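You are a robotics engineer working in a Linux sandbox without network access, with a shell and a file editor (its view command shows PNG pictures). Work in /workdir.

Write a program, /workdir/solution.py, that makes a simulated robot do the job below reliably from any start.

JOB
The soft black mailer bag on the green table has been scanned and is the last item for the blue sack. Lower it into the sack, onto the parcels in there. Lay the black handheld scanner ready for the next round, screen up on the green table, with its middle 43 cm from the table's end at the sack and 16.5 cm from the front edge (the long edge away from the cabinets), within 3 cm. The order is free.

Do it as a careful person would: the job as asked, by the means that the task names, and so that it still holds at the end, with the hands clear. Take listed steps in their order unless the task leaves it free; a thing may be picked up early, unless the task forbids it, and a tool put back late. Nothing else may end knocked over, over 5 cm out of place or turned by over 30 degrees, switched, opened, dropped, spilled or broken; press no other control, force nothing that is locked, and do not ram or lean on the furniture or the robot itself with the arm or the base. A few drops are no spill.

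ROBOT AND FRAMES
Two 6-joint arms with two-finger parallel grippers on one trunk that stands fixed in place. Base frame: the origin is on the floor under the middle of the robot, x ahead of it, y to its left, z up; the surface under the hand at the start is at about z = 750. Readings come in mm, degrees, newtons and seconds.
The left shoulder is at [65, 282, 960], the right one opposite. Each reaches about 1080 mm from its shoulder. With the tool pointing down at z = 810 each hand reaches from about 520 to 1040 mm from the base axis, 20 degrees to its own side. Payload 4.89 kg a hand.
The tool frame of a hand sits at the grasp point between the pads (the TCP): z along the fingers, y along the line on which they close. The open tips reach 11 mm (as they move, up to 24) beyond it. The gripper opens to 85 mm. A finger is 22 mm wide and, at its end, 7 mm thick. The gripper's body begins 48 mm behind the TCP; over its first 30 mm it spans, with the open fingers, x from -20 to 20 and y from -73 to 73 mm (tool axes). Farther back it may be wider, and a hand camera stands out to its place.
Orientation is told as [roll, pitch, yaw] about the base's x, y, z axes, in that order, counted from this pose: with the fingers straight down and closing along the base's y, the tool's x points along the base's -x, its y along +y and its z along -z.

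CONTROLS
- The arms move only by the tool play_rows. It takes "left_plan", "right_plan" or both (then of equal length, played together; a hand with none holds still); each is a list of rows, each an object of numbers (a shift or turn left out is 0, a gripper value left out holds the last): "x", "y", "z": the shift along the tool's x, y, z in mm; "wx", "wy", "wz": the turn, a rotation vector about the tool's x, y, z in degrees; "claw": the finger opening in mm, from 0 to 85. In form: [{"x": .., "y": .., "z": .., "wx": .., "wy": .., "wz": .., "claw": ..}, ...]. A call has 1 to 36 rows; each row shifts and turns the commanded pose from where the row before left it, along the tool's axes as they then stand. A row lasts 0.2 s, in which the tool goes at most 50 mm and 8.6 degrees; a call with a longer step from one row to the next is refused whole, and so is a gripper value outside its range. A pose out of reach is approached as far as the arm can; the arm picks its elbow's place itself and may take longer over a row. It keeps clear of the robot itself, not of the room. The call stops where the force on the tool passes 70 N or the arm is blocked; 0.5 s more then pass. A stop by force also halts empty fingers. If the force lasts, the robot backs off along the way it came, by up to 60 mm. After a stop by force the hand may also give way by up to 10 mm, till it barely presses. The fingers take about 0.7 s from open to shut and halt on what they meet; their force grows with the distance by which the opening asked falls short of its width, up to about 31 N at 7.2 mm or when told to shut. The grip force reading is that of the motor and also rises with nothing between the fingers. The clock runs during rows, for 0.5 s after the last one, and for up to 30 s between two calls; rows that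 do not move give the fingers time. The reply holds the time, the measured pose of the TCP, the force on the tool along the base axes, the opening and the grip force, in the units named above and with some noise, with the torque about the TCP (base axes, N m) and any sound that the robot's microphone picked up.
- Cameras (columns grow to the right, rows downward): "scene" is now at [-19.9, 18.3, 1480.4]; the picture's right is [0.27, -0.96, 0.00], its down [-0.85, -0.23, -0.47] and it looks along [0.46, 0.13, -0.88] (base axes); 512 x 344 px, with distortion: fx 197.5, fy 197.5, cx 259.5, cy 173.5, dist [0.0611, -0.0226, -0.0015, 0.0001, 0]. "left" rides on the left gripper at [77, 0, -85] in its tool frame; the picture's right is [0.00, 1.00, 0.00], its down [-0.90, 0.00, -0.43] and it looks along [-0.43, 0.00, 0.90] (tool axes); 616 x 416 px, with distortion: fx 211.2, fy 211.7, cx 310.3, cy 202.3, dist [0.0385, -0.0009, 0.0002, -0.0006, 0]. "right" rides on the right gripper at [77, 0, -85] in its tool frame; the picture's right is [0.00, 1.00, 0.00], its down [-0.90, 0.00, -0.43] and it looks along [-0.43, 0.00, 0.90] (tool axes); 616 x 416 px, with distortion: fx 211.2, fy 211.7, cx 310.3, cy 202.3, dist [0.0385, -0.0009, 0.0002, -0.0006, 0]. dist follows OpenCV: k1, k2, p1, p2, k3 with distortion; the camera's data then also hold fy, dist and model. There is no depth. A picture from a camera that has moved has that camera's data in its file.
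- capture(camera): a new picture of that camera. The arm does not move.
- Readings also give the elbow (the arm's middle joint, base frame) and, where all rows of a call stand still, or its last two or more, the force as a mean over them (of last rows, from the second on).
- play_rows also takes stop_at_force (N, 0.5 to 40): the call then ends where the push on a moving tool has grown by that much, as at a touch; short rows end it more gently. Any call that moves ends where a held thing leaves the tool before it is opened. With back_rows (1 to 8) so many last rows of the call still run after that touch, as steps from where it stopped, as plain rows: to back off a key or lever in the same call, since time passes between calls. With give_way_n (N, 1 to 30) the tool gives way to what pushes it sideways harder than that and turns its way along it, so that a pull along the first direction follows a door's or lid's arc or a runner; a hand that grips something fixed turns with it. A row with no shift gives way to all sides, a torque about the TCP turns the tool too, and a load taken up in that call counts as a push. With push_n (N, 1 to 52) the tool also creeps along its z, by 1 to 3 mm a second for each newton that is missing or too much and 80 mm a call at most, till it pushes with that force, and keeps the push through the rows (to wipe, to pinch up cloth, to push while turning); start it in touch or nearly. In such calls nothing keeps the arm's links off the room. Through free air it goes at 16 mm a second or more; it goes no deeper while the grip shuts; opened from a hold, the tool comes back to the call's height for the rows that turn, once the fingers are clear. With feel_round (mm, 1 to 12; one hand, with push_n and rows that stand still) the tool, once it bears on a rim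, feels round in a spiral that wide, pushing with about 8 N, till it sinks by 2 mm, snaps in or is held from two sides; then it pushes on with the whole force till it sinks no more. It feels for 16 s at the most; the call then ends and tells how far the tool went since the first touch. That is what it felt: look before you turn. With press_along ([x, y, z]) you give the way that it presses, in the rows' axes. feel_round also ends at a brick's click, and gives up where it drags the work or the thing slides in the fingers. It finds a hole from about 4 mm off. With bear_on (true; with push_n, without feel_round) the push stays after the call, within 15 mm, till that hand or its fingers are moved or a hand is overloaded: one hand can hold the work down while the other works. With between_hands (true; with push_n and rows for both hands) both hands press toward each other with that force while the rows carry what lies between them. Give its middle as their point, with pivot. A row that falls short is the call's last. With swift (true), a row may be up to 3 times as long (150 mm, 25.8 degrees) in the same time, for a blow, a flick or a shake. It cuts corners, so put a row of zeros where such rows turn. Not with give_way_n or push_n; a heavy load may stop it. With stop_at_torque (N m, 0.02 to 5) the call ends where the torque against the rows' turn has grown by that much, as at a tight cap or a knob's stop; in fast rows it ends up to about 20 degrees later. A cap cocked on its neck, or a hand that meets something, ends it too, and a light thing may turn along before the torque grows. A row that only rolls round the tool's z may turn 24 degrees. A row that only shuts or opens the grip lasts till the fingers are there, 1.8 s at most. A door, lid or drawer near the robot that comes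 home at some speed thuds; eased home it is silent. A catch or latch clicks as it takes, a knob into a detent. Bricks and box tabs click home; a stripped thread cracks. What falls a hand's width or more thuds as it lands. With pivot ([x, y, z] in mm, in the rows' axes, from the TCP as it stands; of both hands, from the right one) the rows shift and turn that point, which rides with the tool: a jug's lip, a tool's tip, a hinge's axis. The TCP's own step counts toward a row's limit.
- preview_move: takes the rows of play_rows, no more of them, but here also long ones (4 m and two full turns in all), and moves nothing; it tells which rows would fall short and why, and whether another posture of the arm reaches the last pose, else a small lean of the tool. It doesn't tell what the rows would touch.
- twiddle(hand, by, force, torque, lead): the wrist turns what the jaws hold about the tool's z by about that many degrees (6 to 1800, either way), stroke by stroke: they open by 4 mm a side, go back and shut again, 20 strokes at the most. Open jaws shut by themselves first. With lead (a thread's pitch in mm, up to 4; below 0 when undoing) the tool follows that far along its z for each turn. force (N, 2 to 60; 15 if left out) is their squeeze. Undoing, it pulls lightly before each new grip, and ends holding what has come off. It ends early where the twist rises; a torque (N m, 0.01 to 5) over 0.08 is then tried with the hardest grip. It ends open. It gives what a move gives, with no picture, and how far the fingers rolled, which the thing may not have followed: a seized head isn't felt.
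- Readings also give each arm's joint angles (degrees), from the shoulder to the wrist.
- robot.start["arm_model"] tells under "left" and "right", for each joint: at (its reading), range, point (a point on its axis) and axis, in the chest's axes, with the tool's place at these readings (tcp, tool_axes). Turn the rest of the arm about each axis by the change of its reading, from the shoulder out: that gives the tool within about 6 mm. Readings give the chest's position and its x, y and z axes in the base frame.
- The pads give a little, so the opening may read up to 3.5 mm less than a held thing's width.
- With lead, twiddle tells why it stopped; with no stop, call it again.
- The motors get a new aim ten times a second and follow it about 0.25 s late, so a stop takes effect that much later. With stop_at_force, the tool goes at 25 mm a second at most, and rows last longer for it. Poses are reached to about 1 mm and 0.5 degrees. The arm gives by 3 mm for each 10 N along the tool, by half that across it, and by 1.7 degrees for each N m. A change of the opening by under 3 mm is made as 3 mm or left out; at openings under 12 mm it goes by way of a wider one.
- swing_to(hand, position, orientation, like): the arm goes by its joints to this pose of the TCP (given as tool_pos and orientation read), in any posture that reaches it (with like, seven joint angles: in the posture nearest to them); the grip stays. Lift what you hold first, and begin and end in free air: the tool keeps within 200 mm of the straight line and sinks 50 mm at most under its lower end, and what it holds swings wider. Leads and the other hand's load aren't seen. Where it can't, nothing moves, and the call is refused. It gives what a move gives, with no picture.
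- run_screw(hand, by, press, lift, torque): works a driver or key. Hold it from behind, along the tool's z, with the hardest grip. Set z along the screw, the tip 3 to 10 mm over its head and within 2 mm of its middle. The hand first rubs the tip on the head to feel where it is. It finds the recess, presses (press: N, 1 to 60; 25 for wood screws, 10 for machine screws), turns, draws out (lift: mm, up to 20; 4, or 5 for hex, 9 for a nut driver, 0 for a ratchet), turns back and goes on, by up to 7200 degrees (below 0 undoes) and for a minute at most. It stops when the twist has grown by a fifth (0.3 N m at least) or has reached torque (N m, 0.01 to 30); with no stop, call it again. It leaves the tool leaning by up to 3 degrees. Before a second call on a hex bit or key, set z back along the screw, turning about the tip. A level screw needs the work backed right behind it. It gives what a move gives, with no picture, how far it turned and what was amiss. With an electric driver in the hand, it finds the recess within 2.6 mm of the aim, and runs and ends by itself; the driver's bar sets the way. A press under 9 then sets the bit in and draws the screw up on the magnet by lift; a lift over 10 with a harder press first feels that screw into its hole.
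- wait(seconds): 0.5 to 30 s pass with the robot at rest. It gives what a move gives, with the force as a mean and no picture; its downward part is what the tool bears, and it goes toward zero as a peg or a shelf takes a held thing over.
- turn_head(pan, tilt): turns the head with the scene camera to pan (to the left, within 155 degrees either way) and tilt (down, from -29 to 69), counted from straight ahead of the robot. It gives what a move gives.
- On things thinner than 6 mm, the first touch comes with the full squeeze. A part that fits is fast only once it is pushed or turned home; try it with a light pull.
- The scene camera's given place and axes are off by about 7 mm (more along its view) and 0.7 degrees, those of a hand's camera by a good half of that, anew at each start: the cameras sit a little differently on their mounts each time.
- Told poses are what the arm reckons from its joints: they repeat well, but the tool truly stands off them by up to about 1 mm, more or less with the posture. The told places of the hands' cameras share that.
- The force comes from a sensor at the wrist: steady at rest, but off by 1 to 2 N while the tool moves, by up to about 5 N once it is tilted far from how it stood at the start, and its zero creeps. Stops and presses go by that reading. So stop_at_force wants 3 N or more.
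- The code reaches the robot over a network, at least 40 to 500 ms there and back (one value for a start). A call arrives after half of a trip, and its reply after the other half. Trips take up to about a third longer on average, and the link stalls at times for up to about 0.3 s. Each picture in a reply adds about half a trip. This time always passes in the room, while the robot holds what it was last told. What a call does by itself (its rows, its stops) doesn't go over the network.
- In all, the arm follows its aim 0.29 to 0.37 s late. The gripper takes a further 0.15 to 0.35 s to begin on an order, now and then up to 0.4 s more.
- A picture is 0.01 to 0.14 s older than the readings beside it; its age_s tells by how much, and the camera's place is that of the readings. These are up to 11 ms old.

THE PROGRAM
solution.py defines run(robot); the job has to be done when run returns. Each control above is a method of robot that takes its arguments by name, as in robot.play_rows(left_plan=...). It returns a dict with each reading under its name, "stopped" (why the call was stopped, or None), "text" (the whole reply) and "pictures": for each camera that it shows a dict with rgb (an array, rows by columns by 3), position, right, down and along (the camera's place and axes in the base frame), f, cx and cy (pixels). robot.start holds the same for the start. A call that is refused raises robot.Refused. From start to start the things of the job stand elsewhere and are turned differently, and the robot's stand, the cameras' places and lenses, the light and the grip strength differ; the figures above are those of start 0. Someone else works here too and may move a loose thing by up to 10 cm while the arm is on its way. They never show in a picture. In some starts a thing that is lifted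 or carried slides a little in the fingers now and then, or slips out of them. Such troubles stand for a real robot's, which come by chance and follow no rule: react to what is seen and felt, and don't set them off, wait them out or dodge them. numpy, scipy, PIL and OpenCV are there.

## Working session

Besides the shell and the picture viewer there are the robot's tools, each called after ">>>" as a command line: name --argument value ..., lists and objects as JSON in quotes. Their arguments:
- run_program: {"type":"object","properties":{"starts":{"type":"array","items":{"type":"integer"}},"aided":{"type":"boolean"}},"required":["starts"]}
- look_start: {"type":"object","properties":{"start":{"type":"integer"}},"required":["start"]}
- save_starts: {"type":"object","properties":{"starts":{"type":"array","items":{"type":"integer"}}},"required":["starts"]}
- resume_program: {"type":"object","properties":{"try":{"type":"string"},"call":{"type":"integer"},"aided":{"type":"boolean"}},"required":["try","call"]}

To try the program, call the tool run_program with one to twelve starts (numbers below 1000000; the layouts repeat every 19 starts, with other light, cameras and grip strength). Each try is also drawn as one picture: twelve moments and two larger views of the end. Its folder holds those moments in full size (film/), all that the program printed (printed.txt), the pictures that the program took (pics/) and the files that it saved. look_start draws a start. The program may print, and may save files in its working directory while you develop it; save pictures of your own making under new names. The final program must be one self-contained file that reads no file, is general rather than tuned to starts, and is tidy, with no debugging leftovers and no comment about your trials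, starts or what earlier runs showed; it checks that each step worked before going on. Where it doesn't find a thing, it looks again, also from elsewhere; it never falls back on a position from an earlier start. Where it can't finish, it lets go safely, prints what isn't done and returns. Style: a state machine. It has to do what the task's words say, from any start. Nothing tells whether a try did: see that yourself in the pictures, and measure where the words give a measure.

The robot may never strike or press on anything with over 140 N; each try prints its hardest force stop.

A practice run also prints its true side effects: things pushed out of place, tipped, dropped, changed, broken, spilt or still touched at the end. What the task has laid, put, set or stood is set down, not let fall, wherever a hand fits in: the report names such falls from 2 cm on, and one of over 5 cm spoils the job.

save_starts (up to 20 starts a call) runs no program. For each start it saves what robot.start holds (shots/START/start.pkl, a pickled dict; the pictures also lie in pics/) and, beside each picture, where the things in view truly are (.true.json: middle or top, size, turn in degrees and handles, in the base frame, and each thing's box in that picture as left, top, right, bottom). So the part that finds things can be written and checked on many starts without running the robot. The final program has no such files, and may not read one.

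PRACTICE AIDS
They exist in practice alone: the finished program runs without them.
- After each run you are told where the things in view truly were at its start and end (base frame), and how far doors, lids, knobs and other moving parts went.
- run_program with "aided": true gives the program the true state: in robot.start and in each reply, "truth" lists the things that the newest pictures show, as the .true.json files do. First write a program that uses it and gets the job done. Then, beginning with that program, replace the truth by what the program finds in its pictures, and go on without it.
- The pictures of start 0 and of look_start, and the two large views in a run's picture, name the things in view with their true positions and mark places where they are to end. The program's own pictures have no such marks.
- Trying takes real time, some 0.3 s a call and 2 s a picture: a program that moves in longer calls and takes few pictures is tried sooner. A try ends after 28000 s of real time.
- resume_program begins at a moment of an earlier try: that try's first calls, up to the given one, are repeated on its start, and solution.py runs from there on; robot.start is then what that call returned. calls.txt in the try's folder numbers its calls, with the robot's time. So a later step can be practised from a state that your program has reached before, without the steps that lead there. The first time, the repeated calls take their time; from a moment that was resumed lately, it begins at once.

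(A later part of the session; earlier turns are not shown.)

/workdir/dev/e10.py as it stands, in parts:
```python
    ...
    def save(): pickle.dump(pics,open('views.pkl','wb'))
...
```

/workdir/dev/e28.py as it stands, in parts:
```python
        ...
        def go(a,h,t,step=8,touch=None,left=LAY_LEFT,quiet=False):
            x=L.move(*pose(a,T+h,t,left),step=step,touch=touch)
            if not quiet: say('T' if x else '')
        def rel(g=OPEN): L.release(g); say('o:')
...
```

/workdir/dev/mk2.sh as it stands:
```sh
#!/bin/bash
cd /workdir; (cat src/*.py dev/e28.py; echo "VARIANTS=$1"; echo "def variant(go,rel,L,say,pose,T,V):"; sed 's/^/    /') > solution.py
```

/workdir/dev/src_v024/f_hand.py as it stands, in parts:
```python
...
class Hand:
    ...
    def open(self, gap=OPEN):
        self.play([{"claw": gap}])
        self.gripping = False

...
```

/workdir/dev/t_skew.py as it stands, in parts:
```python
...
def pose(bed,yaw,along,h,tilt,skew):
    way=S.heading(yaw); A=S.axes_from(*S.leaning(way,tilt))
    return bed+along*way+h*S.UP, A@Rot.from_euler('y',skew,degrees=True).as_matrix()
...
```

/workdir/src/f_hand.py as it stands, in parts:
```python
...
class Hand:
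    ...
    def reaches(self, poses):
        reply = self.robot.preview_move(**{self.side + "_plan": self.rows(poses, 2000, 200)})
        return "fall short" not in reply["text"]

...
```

>>> run_program --starts '[1,5,9,13,0,6,4,8,11,15,16,2]' --aided true

```text
start 1: the program ran to its end; ended at 102 s after 50 calls; force stops 0; side effects: none; picture: runs/058_start1/film.png
truly, at the start (base frame, mm): black mailer bag middle [519.0, -71.0, 874.0]; blue sack middle [815.0, 426.0, 321.0]; handheld scanner middle [845.0, -271.0, 760.0], turned -37.0 degrees; green table top [677.0, -549.0, 750.0], turned -94.0 degrees; held parcel middle [520.0, -80.0, 804.0], turned -90.0 degrees; front scan key middle [810.0, -319.0, 770.0], slid to -0.0 (shut 0.0, open 1.0); left scan key middle [822.0, -239.0, 760.0], slid to -0.0 (shut 0.0, open 1.0); tall parcel middle [891.0, -472.0, 843.0], turned -45.0 degrees; long parcel middle [711.0, -583.0, 787.0], turned -52.0 degrees
truly, at the end (base frame, mm): black mailer bag middle [725.0, 424.0, 258.0]; blue sack middle [814.0, 427.0, 321.0]; handheld scanner middle [845.0, -271.0, 760.0], turned -37.0 degrees; green table top [677.0, -549.0, 750.0], turned -94.0 degrees; small oblong parcel middle [879.0, 374.0, 254.0], turned 0.0 degrees; wide bagged parcel middle [749.0, 425.0, 209.0], turned -90.0 degrees; left cabinet left door middle [1084.0, 331.0, 383.0], turned to 4.6 degrees (shut 0.0, open 100.0); small upright parcel middle [933.0, 531.0, 253.0], turned -42.0 degrees; held parcel middle [520.0, -80.0, 804.0], turned -90.0 degrees; front scan key middle [810.0, -319.0, 770.0], slid to -0.0 (shut 0.0, open 1.0); big bagged carton middle [900.0, 425.0, 95.0], turned -90.0 degrees
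truly, parts that move: front scan key slides from 0 (shut) to 1 (open) mm: -0 at the start, -0 to -0 on the way, -0 at the end; left scan key slides from 0 (shut) to 1 (open) mm: -0 at the start, -0 to -0 on the way, -0 at the end; left cabinet left door turns from 0 (shut) to 100 (open) degrees: 4.6 at the start, 4.6 to 4.6 on the way, 4.6 at the end
{'bite': 24.0, 't': -12} skew 16.0 z432 g24 | o:728,479,264 | 725,474,258 | 725,474,258 | 725,474,258
Done.

start 5: the program ran to its end; ended at 81 s after 50 calls; force stops 0; side effects: none; picture: runs/058_start5/film.png
truly, at the start (base frame, mm): black mailer bag middle [519.0, -71.0, 874.0]; blue sack middle [815.0, 426.0, 321.0]; handheld scanner middle [896.0, 51.0, 760.0], turned -37.0 degrees; green table top [677.0, -549.0, 750.0], turned -94.0 degrees; held parcel middle [520.0, -80.0, 804.0], turned -90.0 degrees; tall parcel middle [891.0, -472.0, 843.0], turned -45.0 degrees; long parcel middle [711.0, -583.0, 787.0], turned -52.0 degrees; left scan key middle [873.0, 83.0, 760.0], slid to -0.0 (shut 0.0, open 1.0)
truly, at the end (base frame, mm): black mailer bag middle [716.0, 421.0, 255.0]; blue sack middle [814.0, 426.0, 321.0]; handheld scanner middle [896.0, 51.0, 760.0], turned -37.0 degrees; green table top [677.0, -549.0, 750.0], turned -94.0 degrees; small oblong parcel middle [876.0, 376.0, 255.0], turned 0.0 degrees; wide bagged parcel middle [749.0, 425.0, 209.0], turned -90.0 degrees; small upright parcel middle [933.0, 531.0, 253.0], turned -42.0 degrees; left cabinet left door middle [1084.0, 331.0, 383.0], turned to 4.6 degrees (shut 0.0, open 100.0); held parcel middle [520.0, -80.0, 804.0], turned -90.0 degrees; big bagged carton middle [900.0, 425.0, 95.0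], turned -90.0 degrees; long bagged carton middle [725.0, 425.0, 76.0], turned -92.0 degrees
truly, parts that move: left scan key slides from 0 (shut) to 1 (open) mm: -0 at the start, -0 to -0 on the way, -0 at the end; front scan key slides from 0 (shut) to 1 (open) mm: -0 at the start, -0 to -0 on the way, -0 at the end; left cabinet left door turns from 0 (shut) to 100 (open) degrees: 4.6 at the start, 4.6 to 4.6 on the way, 4.6 at the end
{'bite': 24.0, 't': -12} skew 16.0 z429 g24 | o:719,477,261 | 716,471,255 | 716,471,255 | 716,471,255
Done.

start 9: the program ran to its end; ended at 82 s after 50 calls; force stops 0; side effects: none; picture: runs/058_start9/film.png
truly, at the start (base frame, mm): black mailer bag middle [519.0, -71.0, 874.0]; blue sack middle [814.0, 427.0, 321.0]; handheld scanner middle [814.0, -95.0, 760.0], turned -37.0 degrees; green table top [677.0, -549.0, 750.0], turned -94.0 degrees; held parcel middle [520.0, -80.0, 804.0], turned -90.0 degrees; front scan key middle [779.0, -142.0, 770.0], slid to -0.0 (shut 0.0, open 1.0); left scan key middle [791.0, -63.0, 760.0], slid to -0.0 (shut 0.0, open 1.0)
truly, at the end (base frame, mm): black mailer bag middle [722.0, 425.0, 257.0]; blue sack middle [814.0, 427.0, 321.0]; handheld scanner middle [814.0, -95.0, 760.0], turned -37.0 degrees; green table top [677.0, -549.0, 750.0], turned -94.0 degrees; small oblong parcel middle [878.0, 375.0, 254.0], turned 0.0 degrees; wide bagged parcel middle [748.0, 425.0, 209.0], turned -90.0 degrees; left cabinet left door middle [1084.0, 332.0, 383.0], turned to 4.6 degrees (shut 0.0, open 100.0); small upright parcel middle [932.0, 530.0, 253.0], turned -42.0 degrees; held parcel middle [520.0, -80.0, 804.0], turned -90.0 degrees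; big bagged carton middle [900.0, 425.0, 95.0], turned -90.0 degrees
truly, parts that move: front scan key slides from 0 (shut) to 1 (open) mm: -0 at the start, -0 to -0 on the way, -0 at the end; left scan key slides from 0 (shut) to 1 (open) mm: -0 at the start, -0 to -0 on the way, -0 at the end; left cabinet left door turns from 0 (shut) to 100 (open) degrees: 4.6 at the start, 4.6 to 4.6 on the way, 4.6 at the end
{'bite': 24.0, 't': -12} skew 16.0 z432 g24 | o:725,480,263 | 722,475,257 | 722,475,257 | 722,475,257
Done.

start 13: the program ran to its end; ended at 79 s after 50 calls; force stops 0; side effects: none; picture: runs/058_start13/film.png
truly, at the start (base frame, mm): black mailer bag middle [519.0, -71.0, 874.0]; blue sack middle [815.0, 426.0, 321.0]; handheld scanner middle [840.0, -82.0, 760.0], turned -37.0 degrees; green table top [677.0, -549.0, 750.0], turned -94.0 degrees; held parcel middle [520.0, -80.0, 804.0], turned -90.0 degrees; front scan key middle [805.0, -130.0, 770.0], slid to -0.0 (shut 0.0, open 1.0); left scan key middle [817.0, -50.0, 760.0], slid to -0.0 (shut 0.0, open 1.0)
truly, at the end (base frame, mm): black mailer bag middle [719.0, 423.0, 256.0]; blue sack middle [814.0, 426.0, 321.0]; handheld scanner middle [840.0, -82.0, 760.0], turned -37.0 degrees; green table top [677.0, -549.0, 750.0], turned -94.0 degrees; small oblong parcel middle [876.0, 375.0, 255.0], turned 0.0 degrees; wide bagged parcel middle [749.0, 425.0, 209.0], turned -90.0 degrees; left cabinet left door middle [1084.0, 331.0, 383.0], turned to 4.6 degrees (shut 0.0, open 100.0); small upright parcel middle [933.0, 531.0, 253.0], turned -42.0 degrees; held parcel middle [520.0, -80.0, 804.0], turned -90.0 degrees; big bagged carton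 middle [900.0, 425.0, 95.0], turned -90.0 degrees
truly, parts that move: front scan key slides from 0 (shut) to 1 (open) mm: -0 at the start, -0 to -0 on the way, -0 at the end; left scan key slides from 0 (shut) to 1 (open) mm: -0 at the start, -0 to -0 on the way, -0 at the end; left cabinet left door turns from 0 (shut) to 100 (open) degrees: 4.6 at the start, 4.6 to 4.6 on the way, 4.6 at the end
{'bite': 24.0, 't': -12} skew 16.0 z433 g24 | o:721,478,263 | 719,473,256 | 719,473,256 | 719,473,256
Done.

start 0: the program ran to its end; ended at 82 s after 50 calls; force stops 0; side effects: none; picture: runs/058_start0/film.png
truly, at the start (base frame, mm): black mailer bag middle [519.0, -21.0, 874.0]; blue sack middle [815.0, 476.0, 321.0]; handheld scanner middle [886.0, 7.0, 760.0], turned -37.0 degrees; green table top [677.0, -499.0, 750.0], turned -94.0 degrees; held parcel middle [520.0, -30.0, 804.0], turned -90.0 degrees; tall parcel middle [891.0, -422.0, 843.0], turned -45.0 degrees; long parcel middle [711.0, -533.0, 787.0], turned -52.0 degrees; front scan key middle [851.0, -41.0, 770.0], slid to -0.0 (shut 0.0, open 1.0); left scan key middle [863.0, 39.0, 760.0], slid to -0.0 (shut 0.0, open 1.0); orange-taped parcel middle [1001.0, -211.0, 765.0], turned -87.0 degrees
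truly, at the end (base frame, mm): black mailer bag middle [700.0, 423.0, 250.0]; blue sack middle [814.0, 476.0, 321.0]; handheld scanner middle [886.0, 7.0, 760.0], turned -37.0 degrees; green table top [677.0, -499.0, 750.0], turned -94.0 degrees; small oblong parcel middle [872.0, 431.0, 256.0], turned 0.0 degrees; wide bagged parcel middle [749.0, 475.0, 209.0], turned -90.0 degrees; left cabinet left door middle [1084.0, 381.0, 383.0], turned to 4.6 degrees (shut 0.0, open 100.0); small upright parcel middle [933.0, 580.0, 253.0], turned -42.0 degrees; held parcel middle [520.0, -30.0, 804.0], turned -90.0 degrees
truly, parts that move: front scan key slides from 0 (shut) to 1 (open) mm: -0 at the start, -0 to -0 on the way, -0 at the end; left scan key slides from 0 (shut) to 1 (open) mm: -0 at the start, -0 to -0 on the way, -0 at the end; left cabinet left door turns from 0 (shut) to 100 (open) degrees: 4.6 at the start, 4.6 to 4.6 on the way, 4.6 at the end
{'bite': 24.0, 't': -12} skew 16.0 z438 g25 | o:702,471,260 | 698,465,267 | 702,447,295 | 700,423,250
Done.

start 6: the program ran to its end; ended at 80 s after 50 calls; force stops 0; side effects: none; picture: runs/058_start6/film.png
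truly, at the start (base frame, mm): black mailer bag middle [519.0, -21.0, 874.0]; blue sack middle [815.0, 476.0, 321.0]; handheld scanner middle [767.0, -150.0, 760.0], turned -37.0 degrees; green table top [677.0, -499.0, 750.0], turned -94.0 degrees; front scan key middle [732.0, -198.0, 770.0], slid to -0.0 (shut 0.0, open 1.0); left scan key middle [744.0, -118.0, 760.0], slid to -0.0 (shut 0.0, open 1.0); held parcel middle [520.0, -30.0, 804.0], turned -90.0 degrees; tall parcel middle [891.0, -422.0, 843.0], turned -45.0 degrees; long parcel middle [711.0, -533.0, 787.0], turned -52.0 degrees; orange-taped parcel middle [1001.0, -211.0, 765.0], turned -87.0 degrees; patterned parcel middle [976.0, -514.0, 856.0], turned -72.0 degrees
truly, at the end (base frame, mm): black mailer bag middle [711.0, 476.0, 253.0]; blue sack middle [814.0, 477.0, 321.0]; handheld scanner middle [767.0, -150.0, 760.0], turned -37.0 degrees; green table top [677.0, -499.0, 750.0], turned -94.0 degrees; small oblong parcel middle [871.0, 430.0, 256.0], turned 0.0 degrees; wide bagged parcel middle [749.0, 475.0, 209.0], turned -90.0 degrees; left cabinet left door middle [1084.0, 381.0, 383.0], turned to 4.6 degrees (shut 0.0, open 100.0); small upright parcel middle [932.0, 580.0, 253.0], turned -42.0 degrees; held parcel middle [520.0, -30.0, 804.0], turned -90.0 degrees; front scan key middle [732.0, -198.0, 770.0], slid to -0.0 (shut 0.0, open 1.0)
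truly, parts that move: front scan key slides from 0 (shut) to 1 (open) mm: -0 at the start, -0 to -0 on the way, -0 at the end; left scan key slides from 0 (shut) to 1 (open) mm: -0 at the start, -0 to -0 on the way, -0 at the end; left cabinet left door turns from 0 (shut) to 100 (open) degrees: 4.6 at the start, 4.6 to 4.6 on the way, 4.6 at the end
{'bite': 24.0, 't': -12} skew 16.0 z440 g25 | o:712,476,254 | 711,476,253 | 711,476,253 | 711,476,253
Done.

start 4: the program ran to its end; ended at 95 s after 50 calls; force stops 0; side effects: none; picture: runs/058_start4/film.png
truly, at the start (base frame, mm): black mailer bag middle [519.0, 29.0, 874.0]; blue sack middle [815.0, 526.0, 321.0]; handheld scanner middle [987.0, 101.0, 760.0], turned -37.0 degrees; green table top [677.0, -449.0, 750.0], turned -94.0 degrees; held parcel middle [520.0, 20.0, 804.0], turned -90.0 degrees
truly, at the end (base frame, mm): black mailer bag middle [714.0, 492.0, 254.0]; blue sack middle [814.0, 526.0, 321.0]; handheld scanner middle [987.0, 101.0, 760.0], turned -37.0 degrees; green table top [677.0, -449.0, 750.0], turned -94.0 degrees; small oblong parcel middle [872.0, 479.0, 256.0], turned 0.0 degrees; wide bagged parcel middle [749.0, 525.0, 209.0], turned -90.0 degrees; left cabinet left door middle [1084.0, 431.0, 383.0], turned to 4.6 degrees (shut 0.0, open 100.0); small upright parcel middle [933.0, 630.0, 253.0], turned -42.0 degrees; held parcel middle [520.0, 20.0, 804.0], turned -90.0 degrees
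truly, parts that move: left cabinet left door turns from 0 (shut) to 100 (open) degrees: 4.6 at the start, 4.6 to 4.6 on the way, 4.6 at the end; left scan key slides from 0 (shut) to 1 (open) mm: -0 at the start, -0 to -0 on the way, -0 at the end; front scan key slides from 0 (shut) to 1 (open) mm: -0 at the start, -0 to -0 on the way, -0 at the end
{'bite': 24.0, 't': 0} skew 16.0 z441 g24 | o:717,480,263 | 716,477,269 | 718,456,296 | 714,442,254
Done.

start 8: the program ran to its end; ended at 84 s after 50 calls; force stops 0; side effects: none; picture: runs/058_start8/film.png
truly, at the start (base frame, mm): black mailer bag middle [519.0, 29.0, 874.0]; blue sack middle [815.0, 526.0, 321.0]; handheld scanner middle [752.0, -56.0, 760.0], turned -37.0 degrees; green table top [677.0, -449.0, 750.0], turned -94.0 degrees; front scan key middle [717.0, -104.0, 770.0], slid to -0.0 (shut 0.0, open 1.0); held parcel middle [520.0, 20.0, 804.0], turned -90.0 degrees; left scan key middle [729.0, -24.0, 760.0], slid to -0.0 (shut 0.0, open 1.0); tall parcel middle [891.0, -372.0, 843.0], turned -45.0 degrees; long parcel middle [711.0, -483.0, 787.0], turned -52.0 degrees
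truly, at the end (base frame, mm): black mailer bag middle [706.0, 489.0, 252.0]; blue sack middle [814.0, 527.0, 321.0]; handheld scanner middle [752.0, -56.0, 760.0], turned -37.0 degrees; green table top [677.0, -449.0, 750.0], turned -94.0 degrees; small oblong parcel middle [872.0, 480.0, 256.0], turned 0.0 degrees; wide bagged parcel middle [749.0, 525.0, 209.0], turned -90.0 degrees; small upright parcel middle [933.0, 631.0, 253.0], turned -42.0 degrees; left cabinet left door middle [1084.0, 431.0, 383.0], turned to 4.6 degrees (shut 0.0, open 100.0); held parcel middle [520.0, 20.0, 804.0], turned -90.0 degrees; front scan key middle [717.0, -104.0, 770.0], slid to -0.0 (shut 0.0, open 1.0); big bagged carton middle [901.0, 525.0, 95.0], turned -90.0 degrees
truly, parts that move: front scan key slides from 0 (shut) to 1 (open) mm: -0 at the start, -0 to -0 on the way, -0 at the end; left scan key slides from 0 (shut) to 1 (open) mm: -0 at the start, -0 to -0 on the way, -0 at the end; left cabinet left door turns from 0 (shut) to 100 (open) degrees: 4.6 at the start, 4.6 to 4.6 on the way, 4.6 at the end
{'bite': 24.0, 't': 0} skew 16.0 z435 g25 | o:710,478,260 | 709,477,267 | 710,456,292 | 706,439,252
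Done.

start 11: the program ran to its end; ended at 81 s after 50 calls; force stops 0; side effects: none; picture: runs/058_start11/film.png
truly, at the start (base frame, mm): black mailer bag middle [519.0, 29.0, 874.0]; blue sack middle [814.0, 527.0, 321.0]; handheld scanner middle [728.0, 93.0, 760.0], turned -37.0 degrees; green table top [677.0, -449.0, 750.0], turned -94.0 degrees; held parcel middle [520.0, 20.0, 804.0], turned -90.0 degrees; front scan key middle [693.0, 46.0, 770.0], slid to -0.0 (shut 0.0, open 1.0); left scan key middle [705.0, 125.0, 760.0], slid to -0.0 (shut 0.0, open 1.0)
truly, at the end (base frame, mm): black mailer bag middle [723.0, 481.0, 257.0]; blue sack middle [814.0, 527.0, 321.0]; handheld scanner middle [728.0, 93.0, 760.0], turned -37.0 degrees; green table top [677.0, -449.0, 750.0], turned -94.0 degrees; small oblong parcel middle [884.0, 473.0, 251.0], turned 0.0 degrees; wide bagged parcel middle [748.0, 525.0, 209.0], turned -90.0 degrees; left cabinet left door middle [1084.0, 432.0, 383.0], turned to 4.6 degrees (shut 0.0, open 100.0); small upright parcel middle [933.0, 631.0, 253.0], turned -42.0 degrees; held parcel middle [520.0, 20.0, 804.0], turned -90.0 degrees; big bagged carton middle [901.0, 525.0, 96.0], turned -90.0 degrees
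truly, parts that move: front scan key slides from 0 (shut) to 1 (open) mm: -0 at the start, -0 to -0 on the way, -0 at the end; left scan key slides from 0 (shut) to 1 (open) mm: -0 at the start, -0 to -0 on the way, -0 at the end; left cabinet left door turns from 0 (shut) to 100 (open) degrees: 4.6 at the start, 4.6 to 4.6 on the way, 4.6 at the end
{'bite': 24.0, 't': 0} skew 16.0 z432 g24 | o:730,469,264 | 728,468,269 | 728,451,295 | 723,431,257
Done.

start 15: the program ran to its end; ended at 85 s after 50 calls; force stops 0; side effects: none; picture: runs/058_start15/film.png
truly, at the start (base frame, mm): black mailer bag middle [519.0, 29.0, 874.0]; blue sack middle [815.0, 526.0, 321.0]; handheld scanner middle [836.0, -134.0, 760.0], turned -37.0 degrees; green table top [677.0, -449.0, 750.0], turned -94.0 degrees; front scan key middle [801.0, -182.0, 770.0], slid to -0.0 (shut 0.0, open 1.0); held parcel middle [520.0, 20.0, 804.0], turned -90.0 degrees; tall parcel middle [891.0, -372.0, 843.0], turned -45.0 degrees; long parcel middle [711.0, -483.0, 787.0], turned -52.0 degrees
truly, at the end (base frame, mm): black mailer bag middle [694.0, 482.0, 248.0]; blue sack middle [814.0, 526.0, 320.0]; handheld scanner middle [836.0, -134.0, 760.0], turned -37.0 degrees; green table top [677.0, -449.0, 750.0], turned -94.0 degrees; small oblong parcel middle [872.0, 480.0, 256.0], turned 0.0 degrees; wide bagged parcel middle [749.0, 525.0, 209.0], turned -90.0 degrees; small upright parcel middle [932.0, 632.0, 253.0], turned -42.0 degrees; left cabinet left door middle [1084.0, 431.0, 383.0], turned to 4.6 degrees (shut 0.0, open 100.0); held parcel middle [520.0, 20.0, 804.0], turned -90.0 degrees; long bagged carton middle [725.0, 525.0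, 76.0], turned -92.0 degrees; big bagged carton middle [901.0, 525.0, 95.0], turned -90.0 degrees; front scan key middle [801.0, -182.0, 770.0], slid to -0.0 (shut 0.0, open 1.0)
truly, parts that move: front scan key slides from 0 (shut) to 1 (open) mm: -0 at the start, -0 to -0 on the way, -0 at the end; left cabinet left door turns from 0 (shut) to 100 (open) degrees: 4.6 at the start, 4.6 to 4.6 on the way, 4.6 at the end
{'bite': 24.0, 't': 0} skew 16.0 z420 g25 | o:699,468,254 | 698,467,259 | 699,451,285 | 694,432,248
Done.

start 16: the program ran to its end; ended at 82 s after 50 calls; force stops 0; side effects: none; picture: runs/058_start16/film.png
truly, at the start (base frame, mm): black mailer bag middle [519.0, 29.0, 874.0]; blue sack middle [815.0, 526.0, 321.0]; handheld scanner middle [802.0, 147.0, 760.0], turned -37.0 degrees; green table top [677.0, -449.0, 750.0], turned -94.0 degrees; held parcel middle [520.0, 20.0, 804.0], turned -90.0 degrees; front scan key middle [767.0, 99.0, 770.0], slid to -0.0 (shut 0.0, open 1.0); left scan key middle [779.0, 179.0, 760.0], slid to -0.0 (shut 0.0, open 1.0)
truly, at the end (base frame, mm): black mailer bag middle [715.0, 518.0, 255.0]; blue sack middle [815.0, 526.0, 321.0]; handheld scanner middle [802.0, 147.0, 760.0], turned -37.0 degrees; green table top [677.0, -449.0, 750.0], turned -94.0 degrees; small oblong parcel middle [871.0, 480.0, 256.0], turned 0.0 degrees; wide bagged parcel middle [749.0, 525.0, 209.0], turned -90.0 degrees; left cabinet left door middle [1084.0, 431.0, 383.0], turned to 4.6 degrees (shut 0.0, open 100.0); small upright parcel middle [933.0, 631.0, 253.0], turned -42.0 degrees; held parcel middle [520.0, 20.0, 804.0], turned -90.0 degrees
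truly, parts that move: front scan key slides from 0 (shut) to 1 (open) mm: -0 at the start, -0 to -0 on the way, -0 at the end; left scan key slides from 0 (shut) to 1 (open) mm: -0 at the start, -0 to -0 on the way, -0 at the end; left cabinet left door turns from 0 (shut) to 100 (open) degrees: 4.6 at the start, 4.6 to 4.6 on the way, 4.6 at the end
{'bite': 24.0, 't': 0} skew 16.0 z446 g24 | o:715,468,255 | 715,468,255 | 715,468,255 | 715,468,255
Done.

start 2: the program ran to its end; ended at 81 s after 50 calls; force stops 0; side effects: none; picture: runs/058_start2/film.png
truly, at the start (base frame, mm): black mailer bag middle [469.0, -21.0, 874.0]; blue sack middle [765.0, 476.0, 321.0]; handheld scanner middle [699.0, -185.0, 760.0], turned -37.0 degrees; green table top [627.0, -499.0, 750.0], turned -94.0 degrees; front scan key middle [664.0, -233.0, 770.0], slid to -0.0 (shut 0.0, open 1.0); tall parcel middle [841.0, -422.0, 843.0], turned -45.0 degrees; left scan key middle [676.0, -153.0, 760.0], slid to -0.0 (shut 0.0, open 1.0); long parcel middle [661.0, -533.0, 787.0], turned -52.0 degrees; patterned parcel middle [926.0, -514.0, 856.0], turned -72.0 degrees; orange-taped parcel middle [951.0, -211.0, 765.0], turned -87.0 degrees; held parcel middle [470.0, -30.0, 804.0], turned -90.0 degrees; grey parcel middle [813.0, -666.0, 859.0], turned -60.0 degrees; big parcel middle [658.0, -738.0, 988.0], turned -66.0 degrees
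truly, at the end (base frame, mm): black mailer bag middle [660.0, 469.0, 253.0]; blue sack middle [764.0, 476.0, 321.0]; handheld scanner middle [699.0, -185.0, 760.0], turned -37.0 degrees; green table top [627.0, -499.0, 750.0], turned -94.0 degrees; small oblong parcel middle [821.0, 430.0, 256.0], turned 0.0 degrees; wide bagged parcel middle [699.0, 475.0, 209.0], turned -90.0 degrees; left cabinet left door middle [1034.0, 381.0, 383.0], turned to 4.6 degrees (shut 0.0, open 100.0); small upright parcel middle [882.0, 580.0, 253.0], turned -42.0 degrees; held parcel middle [470.0, -30.0, 804.0], turned -90.0 degrees; front scan key middle [664.0, -233.0, 770.0], slid to -0.0 (shut 0.0, open 1.0)
truly, parts that move: front scan key slides from 0 (shut) to 1 (open) mm: -0 at the start, -0 to -0 on the way, -0 at the end; left scan key slides from 0 (shut) to 1 (open) mm: -0 at the start, -0 to -0 on the way, -0 at the end; left cabinet left door turns from 0 (shut) to 100 (open) degrees: 4.6 at the start, 4.6 to 4.6 on the way, 4.6 at the end
{'bite': 24.0, 't': -12} skew 16.0 z444 g24 | o:710,469,253 | 710,469,253 | 710,469,253 | 710,469,253
Done.
```

```bash
cd /workdir && python3 -c "
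from PIL import Image; import numpy as np
ims=[np.array(Image.open(f'runs/058_start{s}/seq.png'))[:, :840] for s in (0,8,5)]
im=np.vstack(ims); Image.fromarray(im).resize((im.shape[1]*3//2,im.shape[0]*3//2),Image.LANCZOS).save('dev/tmp.png')"
```

```text
(no output)
```

View /workdir/dev/tmp.png

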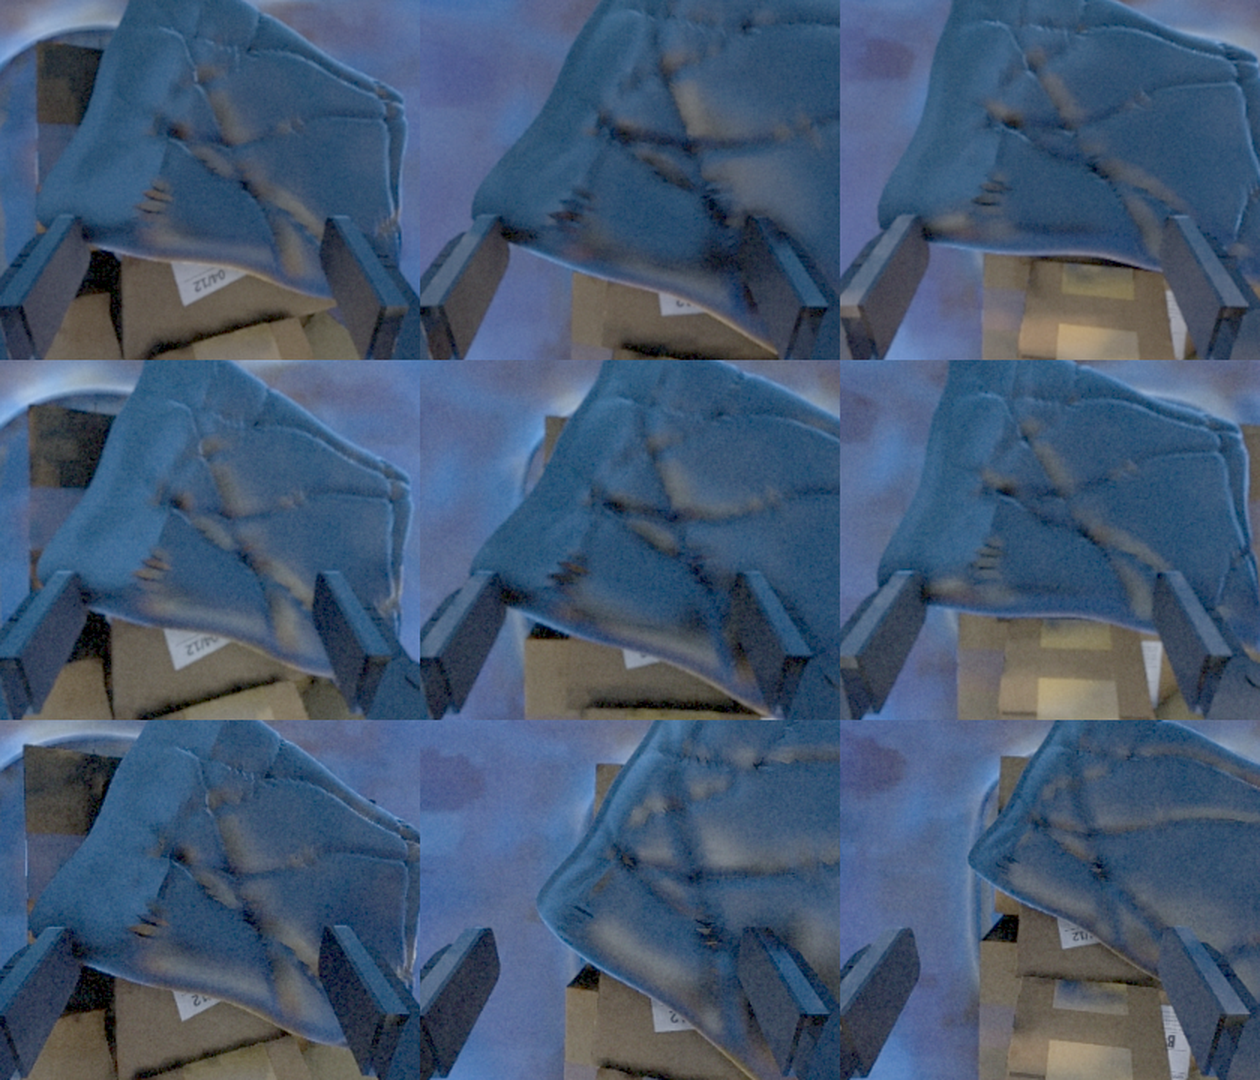

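```bash
cd /workdir && dev/mk2.sh '[dict(bite=24.,t=-28)]*3' <<'E'
go(-87,-116,22,quiet=True)
rel()
t=next((t for t in (-28,-20,-12,-4) if L.reaches([pose(-78,T-120,t)])),4); V['t']=t
go(-78,-120,t)
go(-70,-55,t,left=-10)
go(-45,90,0,left=-40,step=20)
E
```

```text
(no output)
```

>>> run_program --starts '[0,19,4,8,11,15,10,12,14,7]' --aided true

```text
start 0: the program ran to its end; ended at 84 s after 51 calls; force stops 0; side effects: none; picture: runs/059_start0/film.png
truly, at the start (base frame, mm): black mailer bag middle [519.0, -21.0, 874.0]; blue sack middle [815.0, 476.0, 321.0]; handheld scanner middle [886.0, 7.0, 760.0], turned -37.0 degrees; green table top [677.0, -499.0, 750.0], turned -94.0 degrees; held parcel middle [520.0, -30.0, 804.0], turned -90.0 degrees; tall parcel middle [891.0, -422.0, 843.0], turned -45.0 degrees; long parcel middle [711.0, -533.0, 787.0], turned -52.0 degrees; front scan key middle [851.0, -41.0, 770.0], slid to -0.0 (shut 0.0, open 1.0); left scan key middle [863.0, 39.0, 760.0], slid to -0.0 (shut 0.0, open 1.0); orange-taped parcel middle [1001.0, -211.0, 765.0], turned -87.0 degrees
truly, at the end (base frame, mm): black mailer bag middle [699.0, 473.0, 250.0]; blue sack middle [814.0, 477.0, 320.0]; handheld scanner middle [886.0, 7.0, 760.0], turned -37.0 degrees; green table top [677.0, -499.0, 750.0], turned -94.0 degrees; small oblong parcel middle [871.0, 430.0, 256.0], turned 0.0 degrees; wide bagged parcel middle [749.0, 475.0, 209.0], turned -90.0 degrees; small upright parcel middle [932.0, 580.0, 253.0], turned -42.0 degrees; left cabinet left door middle [1084.0, 381.0, 383.0], turned to 4.6 degrees (shut 0.0, open 100.0); held parcel middle [520.0, -30.0, 804.0], turned -90.0 degrees
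truly, parts that move: front scan key slides from 0 (shut) to 1 (open) mm: -0 at the start, -0 to -0 on the way, -0 at the end; left scan key slides from 0 (shut) to 1 (open) mm: -0 at the start, -0 to -0 on the way, -0 at the end; left cabinet left door turns from 0 (shut) to 100 (open) degrees: 4.6 at the start, 4.6 to 4.6 on the way, 4.6 at the end
{'bite': 24.0, 't': -28} skew 16.0 z436 g25 | o:699,473,250 | 699,473,250 | 699,473,250 | 699,473,250
Done.

start 19: the program ran to its end; ended at 92 s after 51 calls; force stops 0; side effects: none; picture: runs/059_start19/film.png
truly, at the start (base frame, mm): black mailer bag middle [519.0, -21.0, 874.0]; blue sack middle [815.0, 476.0, 321.0]; handheld scanner middle [886.0, 7.0, 760.0], turned -37.0 degrees; green table top [677.0, -499.0, 750.0], turned -94.0 degrees; held parcel middle [520.0, -30.0, 804.0], turned -90.0 degrees
truly, at the end (base frame, mm): black mailer bag middle [713.0, 461.0, 254.0]; blue sack middle [814.0, 477.0, 320.0]; handheld scanner middle [886.0, 7.0, 760.0], turned -37.0 degrees; green table top [677.0, -499.0, 750.0], turned -94.0 degrees; small oblong parcel middle [874.0, 427.0, 255.0], turned 0.0 degrees; wide bagged parcel middle [749.0, 475.0, 209.0], turned -90.0 degrees; left cabinet left door middle [1084.0, 381.0, 383.0], turned to 4.6 degrees (shut 0.0, open 100.0); small upright parcel middle [933.0, 581.0, 253.0], turned -42.0 degrees; held parcel middle [520.0, -30.0, 804.0], turned -90.0 degrees; big bagged carton middle [900.0, 475.0, 95.0], turned -90.0 degrees
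truly, parts that move: left cabinet left door turns from 0 (shut) to 100 (open) degrees: 4.6 at the start, 4.6 to 4.6 on the way, 4.6 at the end; left scan key slides from 0 (shut) to 1 (open) mm: -0 at the start, -0 to -0 on the way, -0 at the end; front scan key slides from 0 (shut) to 1 (open) mm: -0 at the start, -0 to -0 on the way, -0 at the end
{'bite': 24.0, 't': -28} skew 16.0 z436 g24 | o:716,468,262 | 713,461,254 | 713,461,254 | 713,461,254
Done.

start 4: the program ran to its end; ended at 97 s after 51 calls; force stops 0; side effects: none; picture: runs/059_start4/film.png
truly, at the start (base frame, mm): black mailer bag middle [519.0, 29.0, 874.0]; blue sack middle [815.0, 526.0, 321.0]; handheld scanner middle [987.0, 101.0, 760.0], turned -37.0 degrees; green table top [677.0, -449.0, 750.0], turned -94.0 degrees; held parcel middle [520.0, 20.0, 804.0], turned -90.0 degrees
truly, at the end (base frame, mm): black mailer bag middle [716.0, 510.0, 255.0]; blue sack middle [814.0, 526.0, 320.0]; handheld scanner middle [987.0, 101.0, 760.0], turned -37.0 degrees; green table top [677.0, -449.0, 750.0], turned -94.0 degrees; small oblong parcel middle [876.0, 476.0, 255.0], turned 0.0 degrees; wide bagged parcel middle [749.0, 525.0, 209.0], turned -90.0 degrees; left cabinet left door middle [1084.0, 431.0, 383.0], turned to 4.6 degrees (shut 0.0, open 100.0); small upright parcel middle [933.0, 631.0, 253.0], turned -42.0 degrees; held parcel middle [520.0, 20.0, 804.0], turned -90.0 degrees
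truly, parts that move: left cabinet left door turns from 0 (shut) to 100 (open) degrees: 4.6 at the start, 4.6 to 4.6 on the way, 4.6 at the end; left scan key slides from 0 (shut) to 1 (open) mm: -0 at the start, -0 to -0 on the way, -0 at the end; front scan key slides from 0 (shut) to 1 (open) mm: -0 at the start, -0 to -0 on the way, -0 at the end
{'bite': 24.0, 't': -28} skew 16.0 z439 g24 | o:720,468,264 | 716,460,255 | 716,460,255 | 716,460,255
Done.

start 8: the program ran to its end; ended at 87 s after 51 calls; force stops 0; side effects: none; picture: runs/059_start8/film.png
truly, at the start (base frame, mm): black mailer bag middle [519.0, 29.0, 874.0]; blue sack middle [815.0, 526.0, 321.0]; handheld scanner middle [752.0, -56.0, 760.0], turned -37.0 degrees; green table top [677.0, -449.0, 750.0], turned -94.0 degrees; front scan key middle [717.0, -104.0, 770.0], slid to -0.0 (shut 0.0, open 1.0); held parcel middle [520.0, 20.0, 804.0], turned -90.0 degrees; left scan key middle [729.0, -24.0, 760.0], slid to -0.0 (shut 0.0, open 1.0); tall parcel middle [891.0, -372.0, 843.0], turned -45.0 degrees; long parcel middle [711.0, -483.0, 787.0], turned -52.0 degrees
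truly, at the end (base frame, mm): black mailer bag middle [711.0, 520.0, 253.0]; blue sack middle [814.0, 526.0, 320.0]; handheld scanner middle [752.0, -56.0, 760.0], turned -37.0 degrees; green table top [677.0, -449.0, 750.0], turned -94.0 degrees; small oblong parcel middle [871.0, 480.0, 256.0], turned 0.0 degrees; wide bagged parcel middle [749.0, 525.0, 209.0], turned -90.0 degrees; small upright parcel middle [933.0, 631.0, 253.0], turned -42.0 degrees; left cabinet left door middle [1084.0, 431.0, 383.0], turned to 4.6 degrees (shut 0.0, open 100.0); held parcel middle [520.0, 20.0, 804.0], turned -90.0 degrees; front scan key middle [717.0, -104.0, 770.0], slid to -0.0 (shut 0.0, open 1.0); big bagged carton middle [900.0, 525.0, 95.0], turned -90.0 degrees
truly, parts that move: front scan key slides from 0 (shut) to 1 (open) mm: -0 at the start, -0 to -0 on the way, -0 at the end; left scan key slides from 0 (shut) to 1 (open) mm: -0 at the start, -0 to -0 on the way, -0 at the end; left cabinet left door turns from 0 (shut) to 100 (open) degrees: 4.6 at the start, 4.6 to 4.6 on the way, 4.6 at the end
{'bite': 24.0, 't': -28} skew 16.0 z433 g25 | o:715,478,261 | 711,470,253 | 711,470,253 | 711,470,253
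Done.

start 11: the program ran to its end; ended at 83 s after 51 calls; force stops 0; side effects: none; picture: runs/059_start11/film.png
truly, at the start (base frame, mm): black mailer bag middle [519.0, 29.0, 874.0]; blue sack middle [814.0, 527.0, 321.0]; handheld scanner middle [728.0, 93.0, 760.0], turned -37.0 degrees; green table top [677.0, -449.0, 750.0], turned -94.0 degrees; held parcel middle [520.0, 20.0, 804.0], turned -90.0 degrees; front scan key middle [693.0, 46.0, 770.0], slid to -0.0 (shut 0.0, open 1.0); left scan key middle [705.0, 125.0, 760.0], slid to -0.0 (shut 0.0, open 1.0)
truly, at the end (base frame, mm): black mailer bag middle [709.0, 525.0, 253.0]; blue sack middle [814.0, 527.0, 320.0]; handheld scanner middle [728.0, 93.0, 760.0], turned -37.0 degrees; green table top [677.0, -449.0, 750.0], turned -94.0 degrees; small oblong parcel middle [871.0, 480.0, 256.0], turned 0.0 degrees; wide bagged parcel middle [748.0, 525.0, 209.0], turned -90.0 degrees; small upright parcel middle [933.0, 631.0, 253.0], turned -42.0 degrees; left cabinet left door middle [1084.0, 432.0, 383.0], turned to 4.6 degrees (shut 0.0, open 100.0); held parcel middle [520.0, 20.0, 804.0], turned -90.0 degrees; big bagged carton middle [900.0, 525.0, 95.0], turned -90.0 degrees; long bagged carton middle [725.0, 525.0, 76.0], turned -92.0 degrees
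truly, parts that move: front scan key slides from 0 (shut) to 1 (open) mm: -0 at the start, -0 to -0 on the way, -0 at the end; left scan key slides from 0 (shut) to 1 (open) mm: -0 at the start, -0 to -0 on the way, -0 at the end; left cabinet left door turns from 0 (shut) to 100 (open) degrees: 4.6 at the start, 4.6 to 4.6 on the way, 4.6 at the end
{'bite': 24.0, 't': -28} skew 16.0 z429 g24 | o:712,481,260 | 709,475,253 | 709,475,253 | 709,475,253
Done.

start 15: the program ran to its end; ended at 87 s after 51 calls; force stops 0; side effects: none; picture: runs/059_start15/film.png
truly, at the start (base frame, mm): black mailer bag middle [519.0, 29.0, 874.0]; blue sack middle [815.0, 526.0, 321.0]; handheld scanner middle [836.0, -134.0, 760.0], turned -37.0 degrees; green table top [677.0, -449.0, 750.0], turned -94.0 degrees; front scan key middle [801.0, -182.0, 770.0], slid to -0.0 (shut 0.0, open 1.0); held parcel middle [520.0, 20.0, 804.0], turned -90.0 degrees; tall parcel middle [891.0, -372.0, 843.0], turned -45.0 degrees; long parcel middle [711.0, -483.0, 787.0], turned -52.0 degrees
truly, at the end (base frame, mm): black mailer bag middle [687.0, 509.0, 246.0]; blue sack middle [814.0, 527.0, 320.0]; handheld scanner middle [836.0, -134.0, 760.0], turned -37.0 degrees; green table top [677.0, -449.0, 750.0], turned -94.0 degrees; small oblong parcel middle [872.0, 480.0, 256.0], turned 0.0 degrees; wide bagged parcel middle [749.0, 525.0, 209.0], turned -90.0 degrees; small upright parcel middle [933.0, 632.0, 253.0], turned -42.0 degrees; left cabinet left door middle [1084.0, 431.0, 383.0], turned to 4.6 degrees (shut 0.0, open 100.0); held parcel middle [520.0, 20.0, 804.0], turned -90.0 degrees; long bagged carton middle [725.0, 525.0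, 76.0], turned -92.0 degrees; big bagged carton middle [901.0, 525.0, 95.0], turned -90.0 degrees; front scan key middle [801.0, -182.0, 770.0], slid to -0.0 (shut 0.0, open 1.0)
truly, parts that move: front scan key slides from 0 (shut) to 1 (open) mm: -0 at the start, -0 to -0 on the way, -0 at the end; left cabinet left door turns from 0 (shut) to 100 (open) degrees: 4.6 at the start, 4.6 to 4.6 on the way, 4.6 at the end
{'bite': 24.0, 't': -28} skew 16.0 z418 g25 | o:701,476,257 | 688,467,246 | 687,459,246 | 687,459,246
Done.

start 10: the program ran to its end; ended at 95 s after 53 calls; force stops 0; side effects: none; picture: runs/059_start10/film.png
truly, at the start (base frame, mm): black mailer bag middle [569.0, -71.0, 874.0]; blue sack middle [865.0, 426.0, 321.0]; handheld scanner middle [884.0, -196.0, 760.0], turned -37.0 degrees; green table top [727.0, -549.0, 750.0], turned -94.0 degrees; held parcel middle [570.0, -80.0, 804.0], turned -90.0 degrees; front scan key middle [849.0, -244.0, 770.0], slid to -0.0 (shut 0.0, open 1.0); left scan key middle [861.0, -164.0, 760.0], slid to -0.0 (shut 0.0, open 1.0)
truly, at the end (base frame, mm): black mailer bag middle [756.0, 425.0, 252.0]; blue sack middle [864.0, 427.0, 320.0]; handheld scanner middle [884.0, -196.0, 760.0], turned -37.0 degrees; green table top [727.0, -549.0, 750.0], turned -94.0 degrees; small oblong parcel middle [921.0, 380.0, 256.0], turned 0.0 degrees; wide bagged parcel middle [798.0, 425.0, 209.0], turned -90.0 degrees; small upright parcel middle [982.0, 532.0, 253.0], turned -42.0 degrees; left cabinet left door middle [1134.0, 331.0, 383.0], turned to 4.6 degrees (shut 0.0, open 100.0); held parcel middle [570.0, -80.0, 804.0], turned -90.0 degrees; front scan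 key middle [849.0, -244.0, 770.0], slid to -0.0 (shut 0.0, open 1.0); big bagged carton middle [950.0, 425.0, 95.0], turned -90.0 degrees
truly, parts that move: front scan key slides from 0 (shut) to 1 (open) mm: -0 at the start, -0 to -0 on the way, -0 at the end; left scan key slides from 0 (shut) to 1 (open) mm: -0 at the start, -0 to -0 on the way, -0 at the end; left cabinet left door turns from 0 (shut) to 100 (open) degrees: 4.6 at the start, 4.6 to 4.6 on the way, 4.6 at the end
{'bite': 24.0, 't': -28} skew 10.0 z434 g24 | o:709,480,260 | 706,475,252 | 706,475,252 | 706,475,252
Done.

start 12: the program ran to its end; ended at 95 s after 54 calls; force stops 0; side effects: none; picture: runs/059_start12/film.png
truly, at the start (base frame, mm): black mailer bag middle [569.0, -71.0, 874.0]; blue sack middle [865.0, 426.0, 321.0]; handheld scanner middle [1028.0, -10.0, 760.0], turned -37.0 degrees; green table top [727.0, -549.0, 750.0], turned -94.0 degrees; held parcel middle [570.0, -80.0, 804.0], turned -90.0 degrees
truly, at the end (base frame, mm): black mailer bag middle [770.0, 412.0, 256.0]; blue sack middle [864.0, 427.0, 320.0]; handheld scanner middle [1028.0, -10.0, 760.0], turned -37.0 degrees; green table top [727.0, -549.0, 750.0], turned -94.0 degrees; small oblong parcel middle [930.0, 374.0, 254.0], turned 0.0 degrees; wide bagged parcel middle [798.0, 425.0, 209.0], turned -90.0 degrees; left cabinet left door middle [1134.0, 331.0, 383.0], turned to 4.6 degrees (shut 0.0, open 100.0); small upright parcel middle [982.0, 532.0, 253.0], turned -42.0 degrees; held parcel middle [570.0, -80.0, 804.0], turned -90.0 degrees; big bagged carton middle [950.0, 425.0, 95.0], turned -90.0 degrees
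truly, parts that move: left cabinet left door turns from 0 (shut) to 100 (open) degrees: 4.6 at the start, 4.6 to 4.6 on the way, 4.6 at the end; left scan key slides from 0 (shut) to 1 (open) mm: -0 at the start, -0 to -0 on the way, -0 at the end; front scan key slides from 0 (shut) to 1 (open) mm: -0 at the start, -0 to -0 on the way, -0 at the end
{'bite': 24.0, 't': -28} skew 7.0 z437 g24 | o:727,471,266 | 720,462,256 | 720,462,256 | 720,462,256
Done.

start 14: the program ran to its end; ended at 84 s after 52 calls; force stops 0; side effects: none; picture: runs/059_start14/film.png
truly, at the start (base frame, mm): black mailer bag middle [569.0, 29.0, 874.0]; blue sack middle [865.0, 526.0, 321.0]; handheld scanner middle [833.0, -132.0, 760.0], turned -37.0 degrees; green table top [727.0, -449.0, 750.0], turned -94.0 degrees; held parcel middle [570.0, 20.0, 804.0], turned -90.0 degrees; front scan key middle [798.0, -180.0, 770.0], slid to -0.0 (shut 0.0, open 1.0); left scan key middle [810.0, -100.0, 760.0], slid to -0.0 (shut 0.0, open 1.0)
truly, at the end (base frame, mm): black mailer bag middle [763.0, 526.0, 254.0]; blue sack middle [864.0, 527.0, 320.0]; handheld scanner middle [833.0, -132.0, 760.0], turned -37.0 degrees; green table top [727.0, -449.0, 750.0], turned -94.0 degrees; small oblong parcel middle [921.0, 480.0, 256.0], turned 0.0 degrees; wide bagged parcel middle [798.0, 525.0, 209.0], turned -90.0 degrees; small upright parcel middle [982.0, 632.0, 253.0], turned -42.0 degrees; left cabinet left door middle [1134.0, 431.0, 383.0], turned to 4.6 degrees (shut 0.0, open 100.0); held parcel middle [570.0, 20.0, 804.0], turned -90.0 degrees; front scan key middle [798.0, -180.0, 770.0], slid to -0.0 (shut 0.0, open 1.0)
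truly, parts that move: front scan key slides from 0 (shut) to 1 (open) mm: -0 at the start, -0 to -0 on the way, -0 at the end; left scan key slides from 0 (shut) to 1 (open) mm: -0 at the start, -0 to -0 on the way, -0 at the end; left cabinet left door turns from 0 (shut) to 100 (open) degrees: 4.6 at the start, 4.6 to 4.6 on the way, 4.6 at the end
{'bite': 24.0, 't': -28} skew 13.0 z438 g24 | o:716,483,263 | 713,476,254 | 713,476,254 | 713,476,254
Done.

start 7: the program ran to its end; ended at 92 s after 51 calls; force stops 0; side effects: none; picture: runs/059_start7/film.png
truly, at the start (base frame, mm): black mailer bag middle [469.0, 29.0, 874.0]; blue sack middle [765.0, 526.0, 321.0]; handheld scanner middle [714.0, 127.0, 760.0], turned -37.0 degrees; green table top [627.0, -449.0, 750.0], turned -94.0 degrees; held parcel middle [470.0, 20.0, 804.0], turned -90.0 degrees; front scan key middle [679.0, 79.0, 770.0], slid to -0.0 (shut 0.0, open 1.0); left scan key middle [691.0, 159.0, 760.0], slid to -0.0 (shut 0.0, open 1.0)
truly, at the end (base frame, mm): black mailer bag middle [670.0, 521.0, 256.0]; blue sack middle [764.0, 526.0, 321.0]; handheld scanner middle [714.0, 127.0, 760.0], turned -37.0 degrees; green table top [627.0, -449.0, 750.0], turned -94.0 degrees; small oblong parcel middle [821.0, 480.0, 256.0], turned 0.0 degrees; wide bagged parcel middle [699.0, 525.0, 209.0], turned -90.0 degrees; left cabinet left door middle [1034.0, 431.0, 383.0], turned to 4.6 degrees (shut 0.0, open 100.0); small upright parcel middle [882.0, 630.0, 253.0], turned -42.0 degrees; held parcel middle [470.0, 20.0, 804.0], turned -90.0 degrees
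truly, parts that move: front scan key slides from 0 (shut) to 1 (open) mm: -0 at the start, -0 to -0 on the way, -0 at the end; left scan key slides from 0 (shut) to 1 (open) mm: -0 at the start, -0 to -0 on the way, -0 at the end; left cabinet left door turns from 0 (shut) to 100 (open) degrees: 4.6 at the start, 4.6 to 4.6 on the way, 4.6 at the end
{'bite': 24.0, 't': -28} skew 16.0 z448 g24 | o:720,471,256 | 720,471,256 | 720,471,256 | 720,471,256
Done.
```

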